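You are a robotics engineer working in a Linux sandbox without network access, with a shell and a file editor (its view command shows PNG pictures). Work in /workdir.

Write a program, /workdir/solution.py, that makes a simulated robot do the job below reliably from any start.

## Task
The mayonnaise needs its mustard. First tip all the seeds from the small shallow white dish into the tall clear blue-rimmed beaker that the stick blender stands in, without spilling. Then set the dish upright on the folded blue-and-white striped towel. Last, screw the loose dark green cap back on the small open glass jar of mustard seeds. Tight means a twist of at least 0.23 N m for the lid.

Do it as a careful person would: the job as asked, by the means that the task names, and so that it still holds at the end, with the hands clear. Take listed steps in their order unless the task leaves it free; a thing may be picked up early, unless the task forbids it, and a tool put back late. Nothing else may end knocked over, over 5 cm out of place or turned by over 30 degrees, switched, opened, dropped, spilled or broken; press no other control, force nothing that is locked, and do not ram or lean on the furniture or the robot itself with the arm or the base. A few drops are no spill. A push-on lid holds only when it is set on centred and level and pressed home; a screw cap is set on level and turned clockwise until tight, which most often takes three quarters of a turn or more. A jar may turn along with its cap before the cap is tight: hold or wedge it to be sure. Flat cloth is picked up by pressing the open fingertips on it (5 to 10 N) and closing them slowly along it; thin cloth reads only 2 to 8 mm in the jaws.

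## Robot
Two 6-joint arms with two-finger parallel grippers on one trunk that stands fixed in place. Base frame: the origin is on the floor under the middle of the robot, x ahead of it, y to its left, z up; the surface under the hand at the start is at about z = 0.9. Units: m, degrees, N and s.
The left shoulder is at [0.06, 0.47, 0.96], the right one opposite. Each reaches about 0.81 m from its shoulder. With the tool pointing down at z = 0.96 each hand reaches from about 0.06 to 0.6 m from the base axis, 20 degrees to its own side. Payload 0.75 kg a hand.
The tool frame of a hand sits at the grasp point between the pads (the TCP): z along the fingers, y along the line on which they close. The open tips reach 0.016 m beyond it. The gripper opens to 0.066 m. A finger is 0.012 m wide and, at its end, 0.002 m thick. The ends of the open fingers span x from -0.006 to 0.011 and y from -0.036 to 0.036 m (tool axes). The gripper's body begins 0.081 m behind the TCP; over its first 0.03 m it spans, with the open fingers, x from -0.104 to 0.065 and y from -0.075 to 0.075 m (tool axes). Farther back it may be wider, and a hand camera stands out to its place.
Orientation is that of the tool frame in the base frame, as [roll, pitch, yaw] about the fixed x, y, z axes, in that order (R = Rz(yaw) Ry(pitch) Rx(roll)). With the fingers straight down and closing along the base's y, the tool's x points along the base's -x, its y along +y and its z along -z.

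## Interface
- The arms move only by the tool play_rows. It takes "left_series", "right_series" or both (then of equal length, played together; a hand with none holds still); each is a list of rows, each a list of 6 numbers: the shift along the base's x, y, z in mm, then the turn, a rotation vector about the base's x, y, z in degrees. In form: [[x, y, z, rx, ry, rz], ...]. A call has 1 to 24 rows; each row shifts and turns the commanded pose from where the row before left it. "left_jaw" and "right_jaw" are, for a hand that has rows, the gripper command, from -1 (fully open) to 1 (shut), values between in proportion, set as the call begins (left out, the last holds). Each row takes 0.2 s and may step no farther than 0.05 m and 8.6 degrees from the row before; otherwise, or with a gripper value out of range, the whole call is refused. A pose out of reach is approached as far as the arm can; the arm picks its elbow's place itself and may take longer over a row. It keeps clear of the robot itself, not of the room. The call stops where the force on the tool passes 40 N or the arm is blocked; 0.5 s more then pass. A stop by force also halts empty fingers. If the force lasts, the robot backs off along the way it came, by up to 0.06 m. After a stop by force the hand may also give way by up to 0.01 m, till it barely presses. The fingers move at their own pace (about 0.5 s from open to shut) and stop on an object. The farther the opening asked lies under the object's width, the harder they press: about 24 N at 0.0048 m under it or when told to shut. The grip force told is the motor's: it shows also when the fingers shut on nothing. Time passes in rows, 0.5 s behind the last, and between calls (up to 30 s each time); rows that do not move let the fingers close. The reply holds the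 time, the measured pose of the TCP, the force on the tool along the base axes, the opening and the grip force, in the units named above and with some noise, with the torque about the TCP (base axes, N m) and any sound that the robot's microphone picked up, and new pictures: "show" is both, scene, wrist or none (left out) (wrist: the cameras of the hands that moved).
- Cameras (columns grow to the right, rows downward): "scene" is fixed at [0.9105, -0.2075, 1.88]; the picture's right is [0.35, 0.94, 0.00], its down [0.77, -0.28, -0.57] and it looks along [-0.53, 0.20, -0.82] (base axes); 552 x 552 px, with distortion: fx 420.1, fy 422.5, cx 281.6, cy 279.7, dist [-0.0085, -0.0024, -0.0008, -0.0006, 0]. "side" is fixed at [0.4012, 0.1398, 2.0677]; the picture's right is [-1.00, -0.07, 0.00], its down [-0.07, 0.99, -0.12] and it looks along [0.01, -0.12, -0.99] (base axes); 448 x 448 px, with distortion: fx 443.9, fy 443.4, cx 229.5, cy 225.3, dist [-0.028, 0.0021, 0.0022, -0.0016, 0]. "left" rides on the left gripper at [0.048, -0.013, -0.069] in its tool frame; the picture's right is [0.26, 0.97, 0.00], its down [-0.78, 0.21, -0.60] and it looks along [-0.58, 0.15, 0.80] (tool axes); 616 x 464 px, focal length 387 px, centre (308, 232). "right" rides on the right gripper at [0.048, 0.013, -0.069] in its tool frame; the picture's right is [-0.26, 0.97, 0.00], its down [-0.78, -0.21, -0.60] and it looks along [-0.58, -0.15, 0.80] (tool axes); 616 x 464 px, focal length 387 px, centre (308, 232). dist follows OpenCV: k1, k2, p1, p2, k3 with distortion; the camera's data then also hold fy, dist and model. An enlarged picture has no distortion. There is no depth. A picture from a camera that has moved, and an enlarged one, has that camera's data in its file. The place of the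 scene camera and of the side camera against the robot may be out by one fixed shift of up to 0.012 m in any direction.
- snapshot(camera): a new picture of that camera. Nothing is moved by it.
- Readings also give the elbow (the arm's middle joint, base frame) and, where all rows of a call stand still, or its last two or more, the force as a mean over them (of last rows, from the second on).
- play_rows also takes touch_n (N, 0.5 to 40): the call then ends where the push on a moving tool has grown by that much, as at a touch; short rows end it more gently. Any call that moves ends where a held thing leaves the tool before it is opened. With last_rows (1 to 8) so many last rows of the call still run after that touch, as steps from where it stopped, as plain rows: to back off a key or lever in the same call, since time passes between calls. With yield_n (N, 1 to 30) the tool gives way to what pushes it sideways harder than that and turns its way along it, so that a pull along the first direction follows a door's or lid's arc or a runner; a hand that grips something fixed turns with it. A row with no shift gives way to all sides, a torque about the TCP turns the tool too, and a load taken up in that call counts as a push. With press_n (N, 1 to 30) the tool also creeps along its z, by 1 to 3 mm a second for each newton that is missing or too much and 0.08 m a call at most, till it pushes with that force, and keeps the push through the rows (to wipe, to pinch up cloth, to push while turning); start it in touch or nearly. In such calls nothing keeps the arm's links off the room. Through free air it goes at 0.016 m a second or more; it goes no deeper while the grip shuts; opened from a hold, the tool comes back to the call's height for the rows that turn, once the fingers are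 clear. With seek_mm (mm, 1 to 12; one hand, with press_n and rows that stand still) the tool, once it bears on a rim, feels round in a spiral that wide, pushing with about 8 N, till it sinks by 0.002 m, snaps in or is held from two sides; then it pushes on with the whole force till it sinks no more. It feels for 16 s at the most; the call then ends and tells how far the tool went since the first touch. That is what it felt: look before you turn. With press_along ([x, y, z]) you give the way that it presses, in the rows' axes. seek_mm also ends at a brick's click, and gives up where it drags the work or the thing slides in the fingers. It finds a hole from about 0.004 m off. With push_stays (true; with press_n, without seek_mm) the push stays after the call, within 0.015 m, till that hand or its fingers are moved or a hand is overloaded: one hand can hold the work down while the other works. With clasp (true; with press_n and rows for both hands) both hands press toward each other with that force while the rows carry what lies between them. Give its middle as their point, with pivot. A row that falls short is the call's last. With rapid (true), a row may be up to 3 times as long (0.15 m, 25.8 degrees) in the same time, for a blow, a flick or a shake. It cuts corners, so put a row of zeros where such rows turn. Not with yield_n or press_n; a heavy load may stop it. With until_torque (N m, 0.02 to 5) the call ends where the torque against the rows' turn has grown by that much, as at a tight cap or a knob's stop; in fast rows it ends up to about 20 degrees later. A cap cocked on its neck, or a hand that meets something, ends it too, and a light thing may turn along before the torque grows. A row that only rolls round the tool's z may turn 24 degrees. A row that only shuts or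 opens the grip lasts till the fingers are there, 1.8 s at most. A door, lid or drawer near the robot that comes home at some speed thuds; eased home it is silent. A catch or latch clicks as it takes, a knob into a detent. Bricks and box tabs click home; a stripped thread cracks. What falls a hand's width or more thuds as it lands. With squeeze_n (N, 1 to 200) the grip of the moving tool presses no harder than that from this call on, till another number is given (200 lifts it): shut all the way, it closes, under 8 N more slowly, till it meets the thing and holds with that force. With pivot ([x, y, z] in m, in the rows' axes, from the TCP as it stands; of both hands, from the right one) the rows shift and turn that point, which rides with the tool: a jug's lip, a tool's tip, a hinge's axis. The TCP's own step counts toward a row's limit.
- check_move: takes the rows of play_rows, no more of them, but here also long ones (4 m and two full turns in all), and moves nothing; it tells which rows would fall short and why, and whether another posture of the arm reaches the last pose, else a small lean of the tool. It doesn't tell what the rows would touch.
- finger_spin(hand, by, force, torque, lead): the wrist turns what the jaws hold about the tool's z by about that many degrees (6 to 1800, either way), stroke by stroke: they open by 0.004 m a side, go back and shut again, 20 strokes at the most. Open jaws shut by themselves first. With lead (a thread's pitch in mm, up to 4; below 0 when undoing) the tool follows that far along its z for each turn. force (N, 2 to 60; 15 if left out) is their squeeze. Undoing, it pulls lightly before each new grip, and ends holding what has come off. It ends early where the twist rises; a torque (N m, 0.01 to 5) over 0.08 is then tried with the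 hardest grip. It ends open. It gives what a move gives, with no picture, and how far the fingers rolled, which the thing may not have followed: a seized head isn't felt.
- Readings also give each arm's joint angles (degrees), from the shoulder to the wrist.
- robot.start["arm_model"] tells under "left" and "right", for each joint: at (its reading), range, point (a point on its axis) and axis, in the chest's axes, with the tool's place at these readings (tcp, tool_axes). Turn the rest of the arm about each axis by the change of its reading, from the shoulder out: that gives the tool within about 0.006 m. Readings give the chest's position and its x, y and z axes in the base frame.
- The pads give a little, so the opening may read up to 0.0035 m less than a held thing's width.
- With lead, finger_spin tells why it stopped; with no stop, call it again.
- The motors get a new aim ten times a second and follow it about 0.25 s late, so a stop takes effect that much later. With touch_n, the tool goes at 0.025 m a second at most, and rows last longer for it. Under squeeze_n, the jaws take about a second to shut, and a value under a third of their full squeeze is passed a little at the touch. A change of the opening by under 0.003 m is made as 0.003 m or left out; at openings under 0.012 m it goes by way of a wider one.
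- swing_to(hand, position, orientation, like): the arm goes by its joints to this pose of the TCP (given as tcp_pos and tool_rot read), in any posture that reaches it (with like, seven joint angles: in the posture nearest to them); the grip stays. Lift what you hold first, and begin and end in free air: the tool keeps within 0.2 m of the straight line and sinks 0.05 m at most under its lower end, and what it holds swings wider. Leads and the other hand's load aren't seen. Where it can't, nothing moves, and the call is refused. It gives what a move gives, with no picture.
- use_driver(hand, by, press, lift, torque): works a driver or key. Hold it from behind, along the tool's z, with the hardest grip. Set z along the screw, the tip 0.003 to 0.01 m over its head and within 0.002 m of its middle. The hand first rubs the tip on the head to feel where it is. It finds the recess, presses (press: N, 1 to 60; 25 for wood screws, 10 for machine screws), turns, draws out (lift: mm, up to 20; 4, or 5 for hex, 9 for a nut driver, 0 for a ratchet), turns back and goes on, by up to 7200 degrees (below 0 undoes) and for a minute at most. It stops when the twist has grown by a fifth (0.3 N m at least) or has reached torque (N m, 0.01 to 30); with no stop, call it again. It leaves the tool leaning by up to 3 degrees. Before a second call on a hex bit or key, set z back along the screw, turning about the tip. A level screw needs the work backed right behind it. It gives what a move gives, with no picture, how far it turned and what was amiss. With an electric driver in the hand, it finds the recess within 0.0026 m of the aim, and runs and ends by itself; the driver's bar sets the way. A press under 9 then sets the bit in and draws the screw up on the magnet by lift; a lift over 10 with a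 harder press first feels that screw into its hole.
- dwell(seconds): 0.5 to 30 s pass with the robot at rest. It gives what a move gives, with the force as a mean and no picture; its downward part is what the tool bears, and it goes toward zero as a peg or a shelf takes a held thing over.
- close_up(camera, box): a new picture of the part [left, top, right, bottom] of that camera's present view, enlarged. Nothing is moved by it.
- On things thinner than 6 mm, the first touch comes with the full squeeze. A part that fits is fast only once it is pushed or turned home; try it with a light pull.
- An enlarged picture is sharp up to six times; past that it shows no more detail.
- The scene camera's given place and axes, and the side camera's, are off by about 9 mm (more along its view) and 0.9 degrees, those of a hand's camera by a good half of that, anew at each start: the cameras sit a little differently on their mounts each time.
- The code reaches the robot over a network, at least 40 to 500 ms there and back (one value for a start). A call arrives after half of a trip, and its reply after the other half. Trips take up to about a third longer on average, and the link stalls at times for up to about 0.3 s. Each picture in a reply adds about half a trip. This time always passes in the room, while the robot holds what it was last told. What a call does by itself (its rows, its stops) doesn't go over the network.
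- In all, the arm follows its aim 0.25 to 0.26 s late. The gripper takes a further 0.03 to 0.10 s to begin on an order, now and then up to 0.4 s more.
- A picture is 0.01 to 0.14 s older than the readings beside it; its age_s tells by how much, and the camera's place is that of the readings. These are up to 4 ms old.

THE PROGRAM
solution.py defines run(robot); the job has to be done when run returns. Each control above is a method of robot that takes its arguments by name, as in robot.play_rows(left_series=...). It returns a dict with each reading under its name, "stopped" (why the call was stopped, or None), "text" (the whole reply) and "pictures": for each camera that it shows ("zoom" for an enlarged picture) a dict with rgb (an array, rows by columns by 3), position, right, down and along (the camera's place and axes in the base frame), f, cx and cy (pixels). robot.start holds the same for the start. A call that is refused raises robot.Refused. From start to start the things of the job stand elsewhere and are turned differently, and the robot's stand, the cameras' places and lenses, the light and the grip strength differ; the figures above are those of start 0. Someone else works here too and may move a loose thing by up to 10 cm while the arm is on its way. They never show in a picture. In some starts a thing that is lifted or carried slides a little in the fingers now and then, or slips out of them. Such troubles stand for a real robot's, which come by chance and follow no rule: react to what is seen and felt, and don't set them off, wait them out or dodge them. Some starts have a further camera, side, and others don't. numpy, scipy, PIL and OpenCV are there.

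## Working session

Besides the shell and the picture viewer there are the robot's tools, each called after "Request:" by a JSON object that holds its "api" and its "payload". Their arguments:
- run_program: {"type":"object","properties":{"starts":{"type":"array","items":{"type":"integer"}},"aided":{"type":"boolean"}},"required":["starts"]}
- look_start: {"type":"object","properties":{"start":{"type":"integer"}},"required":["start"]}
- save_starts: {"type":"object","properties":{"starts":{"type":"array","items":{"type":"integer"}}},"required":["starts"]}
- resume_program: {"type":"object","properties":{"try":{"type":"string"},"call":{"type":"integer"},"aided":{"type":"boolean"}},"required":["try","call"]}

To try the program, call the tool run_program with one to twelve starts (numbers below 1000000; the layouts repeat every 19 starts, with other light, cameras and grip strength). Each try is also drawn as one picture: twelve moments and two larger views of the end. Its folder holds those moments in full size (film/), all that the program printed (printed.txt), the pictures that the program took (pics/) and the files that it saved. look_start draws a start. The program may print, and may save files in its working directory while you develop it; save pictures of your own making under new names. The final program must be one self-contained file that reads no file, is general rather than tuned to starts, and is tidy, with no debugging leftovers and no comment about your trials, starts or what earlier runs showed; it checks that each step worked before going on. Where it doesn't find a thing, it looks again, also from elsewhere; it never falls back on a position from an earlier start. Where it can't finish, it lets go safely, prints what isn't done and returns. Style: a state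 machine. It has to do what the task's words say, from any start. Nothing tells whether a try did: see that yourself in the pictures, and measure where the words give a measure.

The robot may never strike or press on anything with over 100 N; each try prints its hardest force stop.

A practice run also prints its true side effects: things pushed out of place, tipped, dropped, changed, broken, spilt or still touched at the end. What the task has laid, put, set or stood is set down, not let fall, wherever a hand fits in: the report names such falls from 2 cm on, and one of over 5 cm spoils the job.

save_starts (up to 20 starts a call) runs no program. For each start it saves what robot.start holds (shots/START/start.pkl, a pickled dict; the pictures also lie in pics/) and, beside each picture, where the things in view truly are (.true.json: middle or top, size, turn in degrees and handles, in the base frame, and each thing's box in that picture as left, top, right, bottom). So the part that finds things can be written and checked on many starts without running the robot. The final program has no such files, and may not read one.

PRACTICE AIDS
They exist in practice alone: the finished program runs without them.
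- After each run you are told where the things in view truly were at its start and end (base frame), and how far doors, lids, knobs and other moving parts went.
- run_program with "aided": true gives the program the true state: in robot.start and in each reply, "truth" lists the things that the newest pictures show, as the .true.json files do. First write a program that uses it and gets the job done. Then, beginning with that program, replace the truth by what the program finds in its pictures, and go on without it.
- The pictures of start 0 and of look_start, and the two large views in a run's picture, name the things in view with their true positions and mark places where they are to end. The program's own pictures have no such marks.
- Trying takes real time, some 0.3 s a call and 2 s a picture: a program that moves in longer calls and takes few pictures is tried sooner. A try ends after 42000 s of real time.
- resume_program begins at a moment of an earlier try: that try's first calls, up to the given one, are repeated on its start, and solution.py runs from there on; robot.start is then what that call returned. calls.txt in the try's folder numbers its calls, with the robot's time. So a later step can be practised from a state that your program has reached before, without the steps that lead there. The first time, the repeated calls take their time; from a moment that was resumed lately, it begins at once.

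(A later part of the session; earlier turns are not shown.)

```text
ResourceWarning: unclosed file <_io.TextIOWrapper name='/workdir/shots/3/pics/000_scene.true.json' mode='r' encoding='UTF-8'>
Exception ignored in: <_io.FileIO name='/workdir/shots/3/pics/000_right.true.json' mode='rb' closefd=True>
Traceback (most recent call last):
  File "<string>", line 10, in truth
ResourceWarning: unclosed file <_io.TextIOWrapper name='/workdir/shots/3/pics/000_right.true.json' mode='r' encoding='UTF-8'>
Exception ignored in: <_io.FileIO name='/workdir/shots/3/pics/000_left.true.json' mode='rb' closefd=True>
Traceback (most recent call last):
  File "<string>", line 10, in truth
ResourceWarning: unclosed file <_io.TextIOWrapper name='/workdir/shots/3/pics/000_left.true.json' mode='r' encoding='UTF-8'>
Exception ignored in: <_io.FileIO name='/workdir/shots/4/pics/000_side.true.json' mode='rb' closefd=True>
Traceback (most recent call last):
  File "<string>", line 10, in truth
ResourceWarning: unclosed file <_io.TextIOWrapper name='/workdir/shots/4/pics/000_side.true.json' mode='r' encoding='UTF-8'>
Exception ignored in: <_io.FileIO name='/workdir/shots/4/pics/000_scene.true.json' mode='rb' closefd=True>
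Traceback (most recent call last):
  File "<string>", line 10, in truth
ResourceWarning: unclosed file <_io.TextIOWrapper name='/workdir/shots/4/pics/000_scene.true.json' mode='r' encoding='UTF-8'>
Exception ignored in: <_io.FileIO name='/workdir/shots/4/pics/000_right.true.json' mode='rb' closefd=True>
Traceback (most recent call last):
  File "<string>", line 10, in truth
ResourceWarning: unclosed file <_io.TextIOWrapper name='/workdir/shots/4/pics/000_right.true.json' mode='r' encoding='UTF-8'>
Exception ignored in: <_io.FileIO name='/workdir/shots/4/pics/000_left.true.json' mode='rb' closefd=True>
Traceback (most recent call last):
  File "<string>", line 10, in truth
ResourceWarning: unclosed file <_io.TextIOWrapper name='/workdir/shots/4/pics/000_left.true.json' mode='r' encoding='UTF-8'>
Exception ignored in: <_io.FileIO name='/workdir/shots/5/pics/000_side.true.json' mode='rb' closefd=True>
Traceback (most recent call last):
  File "<string>", line 10, in truth
ResourceWarning: unclosed file <_io.TextIOWrapper name='/workdir/shots/5/pics/000_side.true.json' mode='r' encoding='UTF-8'>
Exception ignored in: <_io.FileIO name='/workdir/shots/5/pics/000_scene.true.json' mode='rb' closefd=True>
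Traceback (most recent call last):
  File "<string>", line 10, in truth
ResourceWarning: unclosed file <_io.TextIOWrapper name='/workdir/shots/5/pics/000_scene.true.json' mode='r' encoding='UTF-8'>
Exception ignored in: <_io.FileIO name='/workdir/shots/5/pics/000_right.true.json' mode='rb' closefd=True>
Traceback (most recent call last):
  File "<string>", line 10, in truth
ResourceWarning: unclosed file <_io.TextIOWrapper name='/workdir/shots/5/pics/000_right.true.json' mode='r' encoding='UTF-8'>
Exception ignored in: <_io.FileIO name='/workdir/shots/5/pics/000_left.true.json' mode='rb' closefd=True>
Traceback (most recent call last):
  File "<string>", line 10, in truth
ResourceWarning: unclosed file <_io.TextIOWrapper name='/workdir/shots/5/pics/000_left.true.json' mode='r' encoding='UTF-8'>
Exception ignored in: <_io.FileIO name='/workdir/shots/6/pics/000_side.true.json' mode='rb' closefd=True>
Traceback (most recent call last):
  File "<string>", line 10, in truth
ResourceWarning: unclosed file <_io.TextIOWrapper name='/workdir/shots/6/pics/000_side.true.json' mode='r' encoding='UTF-8'>
Exception ignored in: <_io.FileIO name='/workdir/shots/6/pics/000_scene.true.json' mode='rb' closefd=True>
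Traceback (most recent call last):
  File "<string>", line 10, in truth
ResourceWarning: unclosed file <_io.TextIOWrapper name='/workdir/shots/6/pics/000_scene.true.json' mode='r' encoding='UTF-8'>
Exception ignored in: <_io.FileIO name='/workdir/shots/6/pics/000_right.true.json' mode='rb' closefd=True>
Traceback (most recent call last):
  File "<string>", line 10, in truth
ResourceWarning: unclosed file <_io.TextIOWrapper name='/workdir/shots/6/pics/000_right.true.json' mode='r' encoding='UTF-8'>
Exception ignored in: <_io.FileIO name='/workdir/shots/6/pics/000_left.true.json' mode='rb' closefd=True>
Traceback (most recent call last):
  File "<string>", line 10, in truth
ResourceWarning: unclosed file <_io.TextIOWrapper name='/workdir/shots/6/pics/000_left.true.json' mode='r' encoding='UTF-8'>
Exception ignored in: <_io.FileIO name='/workdir/shots/7/pics/000_side.true.json' mode='rb' closefd=True>
Traceback (most recent call last):
  File "<string>", line 10, in truth
ResourceWarning: unclosed file <_io.TextIOWrapper name='/workdir/shots/7/pics/000_side.true.json' mode='r' encoding='UTF-8'>
Exception ignored in: <_io.FileIO name='/workdir/shots/7/pics/000_scene.true.json' mode='rb' closefd=True>
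Traceback (most recent call last):
  File "<string>", line 10, in truth
ResourceWarning: unclosed file <_io.TextIOWrapper name='/workdir/shots/7/pics/000_scene.true.json' mode='r' encoding='UTF-8'>
Exception ignored in: <_io.FileIO name='/workdir/shots/7/pics/000_right.true.json' mode='rb' closefd=True>
Traceback (most recent call last):
  File "<string>", line 10, in truth
ResourceWarning: unclosed file <_io.TextIOWrapper name='/workdir/shots/7/pics/000_right.true.json' mode='r' encoding='UTF-8'>
Exception ignored in: <_io.FileIO name='/workdir/shots/7/pics/000_left.true.json' mode='rb' closefd=True>
Traceback (most recent call last):
  File "<string>", line 10, in truth
ResourceWarning: unclosed file <_io.TextIOWrapper name='/workdir/shots/7/pics/000_left.true.json' mode='r' encoding='UTF-8'>
Exception ignored in: <_io.FileIO name='/workdir/shots/8/pics/000_side.true.json' mode='rb' closefd=True>
Traceback (most recent call last):
  File "<string>", line 10, in truth
ResourceWarning: unclosed file <_io.TextIOWrapper name='/workdir/shots/8/pics/000_side.true.json' mode='r' encoding='UTF-8'>
Exception ignored in: <_io.FileIO name='/workdir/shots/8/pics/000_scene.true.json' mode='rb' closefd=True>
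Traceback (most recent call last):
  File "<string>", line 10, in truth
ResourceWarning: unclosed file <_io.TextIOWrapper name='/workdir/shots/8/pics/000_scene.true.json' mode='r' encoding='UTF-8'>
Exception ignored in: <_io.FileIO name='/workdir/shots/8/pics/000_right.true.json' mode='rb' closefd=True>
Traceback (most recent call last):
  File "<string>", line 10, in truth
ResourceWarning: unclosed file <_io.TextIOWrapper name='/workdir/shots/8/pics/000_right.true.json' mode='r' encoding='UTF-8'>
Exception ignored in: <_io.FileIO name='/workdir/shots/8/pics/000_left.true.json' mode='rb' closefd=True>
Traceback (most recent call last):
  File "<string>", line 10, in truth
ResourceWarning: unclosed file <_io.TextIOWrapper name='/workdir/shots/8/pics/000_left.true.json' mode='r' encoding='UTF-8'>
Exception ignored in: <_io.FileIO name='/workdir/shots/9/pics/000_side.true.json' mode='rb' closefd=True>
Traceback (most recent call last):
  File "<string>", line 10, in truth
ResourceWarning: unclosed file <_io.TextIOWrapper name='/workdir/shots/9/pics/000_side.true.json' mode='r' encoding='UTF-8'>
Exception ignored in: <_io.FileIO name='/workdir/shots/9/pics/000_scene.true.json' mode='rb' closefd=True>
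Traceback (most recent call last):
  File "<string>", line 10, in truth
ResourceWarning: unclosed file <_io.TextIOWrapper name='/workdir/shots/9/pics/000_scene.true.json' mode='r' encoding='UTF-8'>
Exception ignored in: <_io.FileIO name='/workdir/shots/9/pics/000_right.true.json' mode='rb' closefd=True>
Traceback (most recent call last):
  File "<string>", line 10, in truth
ResourceWarning: unclosed file <_io.TextIOWrapper name='/workdir/shots/9/pics/000_right.true.json' mode='r' encoding='UTF-8'>
Exception ignored in: <_io.FileIO name='/workdir/shots/9/pics/000_left.true.json' mode='rb' closefd=True>
Traceback (most recent call last):
  File "<string>", line 10, in truth
ResourceWarning: unclosed file <_io.TextIOWrapper name='/workdir/shots/9/pics/000_left.true.json' mode='r' encoding='UTF-8'>
Exception ignored in: <_io.FileIO name='/workdir/shots/10/pics/000_side.true.json' mode='rb' closefd=True>
Traceback (most recent call last):
  File "<string>", line 10, in truth
ResourceWarning: unclosed file <_io.TextIOWrapper name='/workdir/shots/10/pics/000_side.true.json' mode='r' encoding='UTF-8'>
Exception ignored in: <_io.FileIO name='/workdir/shots/10/pics/000_scene.true.json' mode='rb' closefd=True>
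Traceback (most recent call last):
  File "<string>", line 10, in truth
ResourceWarning: unclosed file <_io.TextIOWrapper name='/workdir/shots/10/pics/000_scene.true.json' mode='r' encoding='UTF-8'>
Exception ignored in: <_io.FileIO name='/workdir/shots/10/pics/000_right.true.json' mode='rb' closefd=True>
Traceback (most recent call last):
  File "<string>", line 10, in truth
ResourceWarning: unclosed file <_io.TextIOWrapper name='/workdir/shots/10/pics/000_right.true.json' mode='r' encoding='UTF-8'>
Exception ignored in: <_io.FileIO name='/workdir/shots/10/pics/000_left.true.json' mode='rb' closefd=True>
Traceback (most recent call last):
  File "<string>", line 10, in truth
ResourceWarning: unclosed file <_io.TextIOWrapper name='/workdir/shots/10/pics/000_left.true.json' mode='r' encoding='UTF-8'>
Exception ignored in: <_io.FileIO name='/workdir/shots/11/pics/000_side.true.json' mode='rb' closefd=True>
Traceback (most recent call last):
  File "<string>", line 10, in truth
ResourceWarning: unclosed file <_io.TextIOWrapper name='/workdir/shots/11/pics/000_side.true.json' mode='r' encoding='UTF-8'>
Exception ignored in: <_io.FileIO name='/workdir/shots/11/pics/000_scene.true.json' mode='rb' closefd=True>
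Traceback (most recent call last):
  File "<string>", line 10, in truth
ResourceWarning: unclosed file <_io.TextIOWrapper name='/workdir/shots/11/pics/000_scene.true.json' mode='r' encoding='UTF-8'>
< truncated lines 185-1084 >
...ile <_io.TextIOWrapper name='/workdir/shots/10/pics/000_right.true.json' mode='r' encoding='UTF-8'>
Exception ignored in: <_io.FileIO name='/workdir/shots/10/pics/000_left.true.json' mode='rb' closefd=True>
Traceback (most recent call last):
  File "<string>", line 10, in truth
ResourceWarning: unclosed file <_io.TextIOWrapper name='/workdir/shots/10/pics/000_left.true.json' mode='r' encoding='UTF-8'>
Exception ignored in: <_io.FileIO name='/workdir/shots/11/pics/000_side.true.json' mode='rb' closefd=True>
Traceback (most recent call last):
  File "<string>", line 10, in truth
ResourceWarning: unclosed file <_io.TextIOWrapper name='/workdir/shots/11/pics/000_side.true.json' mode='r' encoding='UTF-8'>
Exception ignored in: <_io.FileIO name='/workdir/shots/11/pics/000_scene.true.json' mode='rb' closefd=True>
Traceback (most recent call last):
  File "<string>", line 10, in truth
ResourceWarning: unclosed file <_io.TextIOWrapper name='/workdir/shots/11/pics/000_scene.true.json' mode='r' encoding='UTF-8'>
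Exception ignored in: <_io.FileIO name='/workdir/shots/11/pics/000_right.true.json' mode='rb' closefd=True>
Traceback (most recent call last):
  File "<string>", line 10, in truth
ResourceWarning: unclosed file <_io.TextIOWrapper name='/workdir/shots/11/pics/000_right.true.json' mode='r' encoding='UTF-8'>
Exception ignored in: <_io.FileIO name='/workdir/shots/11/pics/000_left.true.json' mode='rb' closefd=True>
Traceback (most recent call last):
  File "<string>", line 10, in truth
ResourceWarning: unclosed file <_io.TextIOWrapper name='/workdir/shots/11/pics/000_left.true.json' mode='r' encoding='UTF-8'>
Exception ignored in: <_io.FileIO name='/workdir/shots/12/pics/000_side.true.json' mode='rb' closefd=True>
Traceback (most recent call last):
  File "<string>", line 10, in truth
ResourceWarning: unclosed file <_io.TextIOWrapper name='/workdir/shots/12/pics/000_side.true.json' mode='r' encoding='UTF-8'>
Exception ignored in: <_io.FileIO name='/workdir/shots/12/pics/000_scene.true.json' mode='rb' closefd=True>
Traceback (most recent call last):
  File "<string>", line 10, in truth
ResourceWarning: unclosed file <_io.TextIOWrapper name='/workdir/shots/12/pics/000_scene.true.json' mode='r' encoding='UTF-8'>
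Exception ignored in: <_io.FileIO name='/workdir/shots/12/pics/000_right.true.json' mode='rb' closefd=True>
Traceback (most recent call last):
  File "<string>", line 10, in truth
ResourceWarning: unclosed file <_io.TextIOWrapper name='/workdir/shots/12/pics/000_right.true.json' mode='r' encoding='UTF-8'>
Exception ignored in: <_io.FileIO name='/workdir/shots/12/pics/000_left.true.json' mode='rb' closefd=True>
Traceback (most recent call last):
  File "<string>", line 10, in truth
ResourceWarning: unclosed file <_io.TextIOWrapper name='/workdir/shots/12/pics/000_left.true.json' mode='r' encoding='UTF-8'>
Exception ignored in: <_io.FileIO name='/workdir/shots/13/pics/000_side.true.json' mode='rb' closefd=True>
Traceback (most recent call last):
  File "<string>", line 10, in truth
ResourceWarning: unclosed file <_io.TextIOWrapper name='/workdir/shots/13/pics/000_side.true.json' mode='r' encoding='UTF-8'>
Exception ignored in: <_io.FileIO name='/workdir/shots/13/pics/000_scene.true.json' mode='rb' closefd=True>
Traceback (most recent call last):
  File "<string>", line 10, in truth
ResourceWarning: unclosed file <_io.TextIOWrapper name='/workdir/shots/13/pics/000_scene.true.json' mode='r' encoding='UTF-8'>
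Exception ignored in: <_io.FileIO name='/workdir/shots/13/pics/000_right.true.json' mode='rb' closefd=True>
Traceback (most recent call last):
  File "<string>", line 10, in truth
ResourceWarning: unclosed file <_io.TextIOWrapper name='/workdir/shots/13/pics/000_right.true.json' mode='r' encoding='UTF-8'>
Exception ignored in: <_io.FileIO name='/workdir/shots/13/pics/000_left.true.json' mode='rb' closefd=True>
Traceback (most recent call last):
  File "<string>", line 10, in truth
ResourceWarning: unclosed file <_io.TextIOWrapper name='/workdir/shots/13/pics/000_left.true.json' mode='r' encoding='UTF-8'>
Exception ignored in: <_io.FileIO name='/workdir/shots/14/pics/000_side.true.json' mode='rb' closefd=True>
Traceback (most recent call last):
  File "<string>", line 10, in truth
ResourceWarning: unclosed file <_io.TextIOWrapper name='/workdir/shots/14/pics/000_side.true.json' mode='r' encoding='UTF-8'>
Exception ignored in: <_io.FileIO name='/workdir/shots/14/pics/000_scene.true.json' mode='rb' closefd=True>
Traceback (most recent call last):
  File "<string>", line 10, in truth
ResourceWarning: unclosed file <_io.TextIOWrapper name='/workdir/shots/14/pics/000_scene.true.json' mode='r' encoding='UTF-8'>
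Exception ignored in: <_io.FileIO name='/workdir/shots/14/pics/000_right.true.json' mode='rb' closefd=True>
Traceback (most recent call last):
  File "<string>", line 10, in truth
ResourceWarning: unclosed file <_io.TextIOWrapper name='/workdir/shots/14/pics/000_right.true.json' mode='r' encoding='UTF-8'>
Exception ignored in: <_io.FileIO name='/workdir/shots/14/pics/000_left.true.json' mode='rb' closefd=True>
Traceback (most recent call last):
  File "<string>", line 10, in truth
ResourceWarning: unclosed file <_io.TextIOWrapper name='/workdir/shots/14/pics/000_left.true.json' mode='r' encoding='UTF-8'>
Exception ignored in: <_io.FileIO name='/workdir/shots/15/pics/000_side.true.json' mode='rb' closefd=True>
Traceback (most recent call last):
  File "<string>", line 10, in truth
ResourceWarning: unclosed file <_io.TextIOWrapper name='/workdir/shots/15/pics/000_side.true.json' mode='r' encoding='UTF-8'>
Exception ignored in: <_io.FileIO name='/workdir/shots/15/pics/000_scene.true.json' mode='rb' closefd=True>
Traceback (most recent call last):
  File "<string>", line 10, in truth
ResourceWarning: unclosed file <_io.TextIOWrapper name='/workdir/shots/15/pics/000_scene.true.json' mode='r' encoding='UTF-8'>
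Exception ignored in: <_io.FileIO name='/workdir/shots/15/pics/000_right.true.json' mode='rb' closefd=True>
Traceback (most recent call last):
  File "<string>", line 10, in truth
ResourceWarning: unclosed file <_io.TextIOWrapper name='/workdir/shots/15/pics/000_right.true.json' mode='r' encoding='UTF-8'>
Exception ignored in: <_io.FileIO name='/workdir/shots/15/pics/000_left.true.json' mode='rb' closefd=True>
Traceback (most recent call last):
  File "<string>", line 10, in truth
ResourceWarning: unclosed file <_io.TextIOWrapper name='/workdir/shots/15/pics/000_left.true.json' mode='r' encoding='UTF-8'>
Exception ignored in: <_io.FileIO name='/workdir/shots/16/pics/000_side.true.json' mode='rb' closefd=True>
Traceback (most recent call last):
  File "<string>", line 10, in truth
ResourceWarning: unclosed file <_io.TextIOWrapper name='/workdir/shots/16/pics/000_side.true.json' mode='r' encoding='UTF-8'>
Exception ignored in: <_io.FileIO name='/workdir/shots/16/pics/000_scene.true.json' mode='rb' closefd=True>
Traceback (most recent call last):
  File "<string>", line 10, in truth
ResourceWarning: unclosed file <_io.TextIOWrapper name='/workdir/shots/16/pics/000_scene.true.json' mode='r' encoding='UTF-8'>
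Exception ignored in: <_io.FileIO name='/workdir/shots/16/pics/000_right.true.json' mode='rb' closefd=True>
Traceback (most recent call last):
  File "<string>", line 10, in truth
ResourceWarning: unclosed file <_io.TextIOWrapper name='/workdir/shots/16/pics/000_right.true.json' mode='r' encoding='UTF-8'>
Exception ignored in: <_io.FileIO name='/workdir/shots/16/pics/000_left.true.json' mode='rb' closefd=True>
Traceback (most recent call last):
  File "<string>", line 10, in truth
ResourceWarning: unclosed file <_io.TextIOWrapper name='/workdir/shots/16/pics/000_left.true.json' mode='r' encoding='UTF-8'>
Exception ignored in: <_io.FileIO name='/workdir/shots/17/pics/000_side.true.json' mode='rb' closefd=True>
Traceback (most recent call last):
  File "<string>", line 10, in truth
ResourceWarning: unclosed file <_io.TextIOWrapper name='/workdir/shots/17/pics/000_side.true.json' mode='r' encoding='UTF-8'>
Exception ignored in: <_io.FileIO name='/workdir/shots/17/pics/000_scene.true.json' mode='rb' closefd=True>
Traceback (most recent call last):
  File "<string>", line 10, in truth
ResourceWarning: unclosed file <_io.TextIOWrapper name='/workdir/shots/17/pics/000_scene.true.json' mode='r' encoding='UTF-8'>
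Exception ignored in: <_io.FileIO name='/workdir/shots/17/pics/000_right.true.json' mode='rb' closefd=True>
Traceback (most recent call last):
  File "<string>", line 10, in truth
ResourceWarning: unclosed file <_io.TextIOWrapper name='/workdir/shots/17/pics/000_right.true.json' mode='r' encoding='UTF-8'>
Exception ignored in: <_io.FileIO name='/workdir/shots/17/pics/000_left.true.json' mode='rb' closefd=True>
Traceback (most recent call last):
  File "<string>", line 10, in truth
ResourceWarning: unclosed file <_io.TextIOWrapper name='/workdir/shots/17/pics/000_left.true.json' mode='r' encoding='UTF-8'>
Exception ignored in: <_io.FileIO name='/workdir/shots/18/pics/000_side.true.json' mode='rb' closefd=True>
Traceback (most recent call last):
  File "<string>", line 10, in truth
ResourceWarning: unclosed file <_io.TextIOWrapper name='/workdir/shots/18/pics/000_side.true.json' mode='r' encoding='UTF-8'>
Exception ignored in: <_io.FileIO name='/workdir/shots/18/pics/000_scene.true.json' mode='rb' closefd=True>
Traceback (most recent call last):
  File "<string>", line 10, in truth
ResourceWarning: unclosed file <_io.TextIOWrapper name='/workdir/shots/18/pics/000_scene.true.json' mode='r' encoding='UTF-8'>
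Exception ignored in: <_io.FileIO name='/workdir/shots/18/pics/000_right.true.json' mode='rb' closefd=True>
Traceback (most recent call last):
  File "<string>", line 10, in truth
ResourceWarning: unclosed file <_io.TextIOWrapper name='/workdir/shots/18/pics/000_right.true.json' mode='r' encoding='UTF-8'>
Exception ignored in: <_io.FileIO name='/workdir/shots/18/pics/000_left.true.json' mode='rb' closefd=True>
Traceback (most recent call last):
  File "<string>", line 10, in truth
ResourceWarning: unclosed file <_io.TextIOWrapper name='/workdir/shots/18/pics/000_left.true.json' mode='r' encoding='UTF-8'>
Exception ignored in: <_io.FileIO name='/workdir/shots/0/pics/000_side.true.json' mode='rb' closefd=True>
Traceback (most recent call last):
  File "<string>", line 10, in truth
ResourceWarning: unclosed file <_io.TextIOWrapper name='/workdir/shots/0/pics/000_side.true.json' mode='r' encoding='UTF-8'>
Exception ignored in: <_io.FileIO name='/workdir/shots/0/pics/000_scene.true.json' mode='rb' closefd=True>
Traceback (most recent call last):
  File "<string>", line 10, in truth
ResourceWarning: unclosed file <_io.TextIOWrapper name='/workdir/shots/0/pics/000_scene.true.json' mode='r' encoding='UTF-8'>
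Exception ignored in: <_io.FileIO name='/workdir/shots/0/pics/000_right.true.json' mode='rb' closefd=True>
Traceback (most recent call last):
  File "<string>", line 10, in truth
ResourceWarning: unclosed file <_io.TextIOWrapper name='/workdir/shots/0/pics/000_right.true.json' mode='r' encoding='UTF-8'>
Exception ignored in: <_io.FileIO name='/workdir/shots/0/pics/000_left.true.json' mode='rb' closefd=True>
Traceback (most recent call last):
  File "<string>", line 10, in truth
ResourceWarning: unclosed file <_io.TextIOWrapper name='/workdir/shots/0/pics/000_left.true.json' mode='r' encoding='UTF-8'>
Exception ignored in: <_io.FileIO name='/workdir/shots/1/pics/000_side.true.json' mode='rb' closefd=True>
Traceback (most recent call last):
  File "<string>", line 10, in truth
ResourceWarning: unclosed file <_io.TextIOWrapper name='/workdir/shots/1/pics/000_side.true.json' mode='r' encoding='UTF-8'>
Exception ignored in: <_io.FileIO name='/workdir/shots/1/pics/000_scene.true.json' mode='rb' closefd=True>
Traceback (most recent call last):
  File "<string>", line 10, in truth
ResourceWarning: unclosed file <_io.TextIOWrapper name='/workdir/shots/1/pics/000_scene.true.json' mode='r' encoding='UTF-8'>
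Exception ignored in: <_io.FileIO name='/workdir/shots/1/pics/000_right.true.json' mode='rb' closefd=True>
Traceback (most recent call last):
  File "<string>", line 10, in truth
ResourceWarning: unclosed file <_io.TextIOWrapper name='/workdir/shots/1/pics/000_right.true.json' mode='r' encoding='UTF-8'>
Exception ignored in: <_io.FileIO name='/workdir/shots/1/pics/000_left.true.json' mode='rb' closefd=True>
Traceback (most recent call last):
  File "<string>", line 10, in truth
ResourceWarning: unclosed file <_io.TextIOWrapper name='/workdir/shots/1/pics/000_left.true.json' mode='r' encoding='UTF-8'>
Exception ignored in: <_io.FileIO name='/workdir/shots/2/pics/000_side.true.json' mode='rb' closefd=True>
Traceback (most recent call last):
  File "<string>", line 10, in truth
ResourceWarning: unclosed file <_io.TextIOWrapper name='/workdir/shots/2/pics/000_side.true.json' mode='r' encoding='UTF-8'>
Exception ignored in: <_io.FileIO name='/workdir/shots/2/pics/000_scene.true.json' mode='rb' closefd=True>
Traceback (most recent call last):
  File "<string>", line 10, in truth
ResourceWarning: unclosed file <_io.TextIOWrapper name='/workdir/shots/2/pics/000_scene.true.json' mode='r' encoding='UTF-8'>
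Exception ignored in: <_io.FileIO name='/workdir/shots/2/pics/000_right.true.json' mode='rb' closefd=True>
Traceback (most recent call last):
  File "<string>", line 10, in truth
ResourceWarning: unclosed file <_io.TextIOWrapper name='/workdir/shots/2/pics/000_right.true.json' mode='r' encoding='UTF-8'>
Exception ignored in: <_io.FileIO name='/workdir/shots/2/pics/000_left.true.json' mode='rb' closefd=True>
Traceback (most recent call last):
  File "<string>", line 10, in truth
ResourceWarning: unclosed file <_io.TextIOWrapper name='/workdir/shots/2/pics/000_left.true.json' mode='r' encoding='UTF-8'>
```

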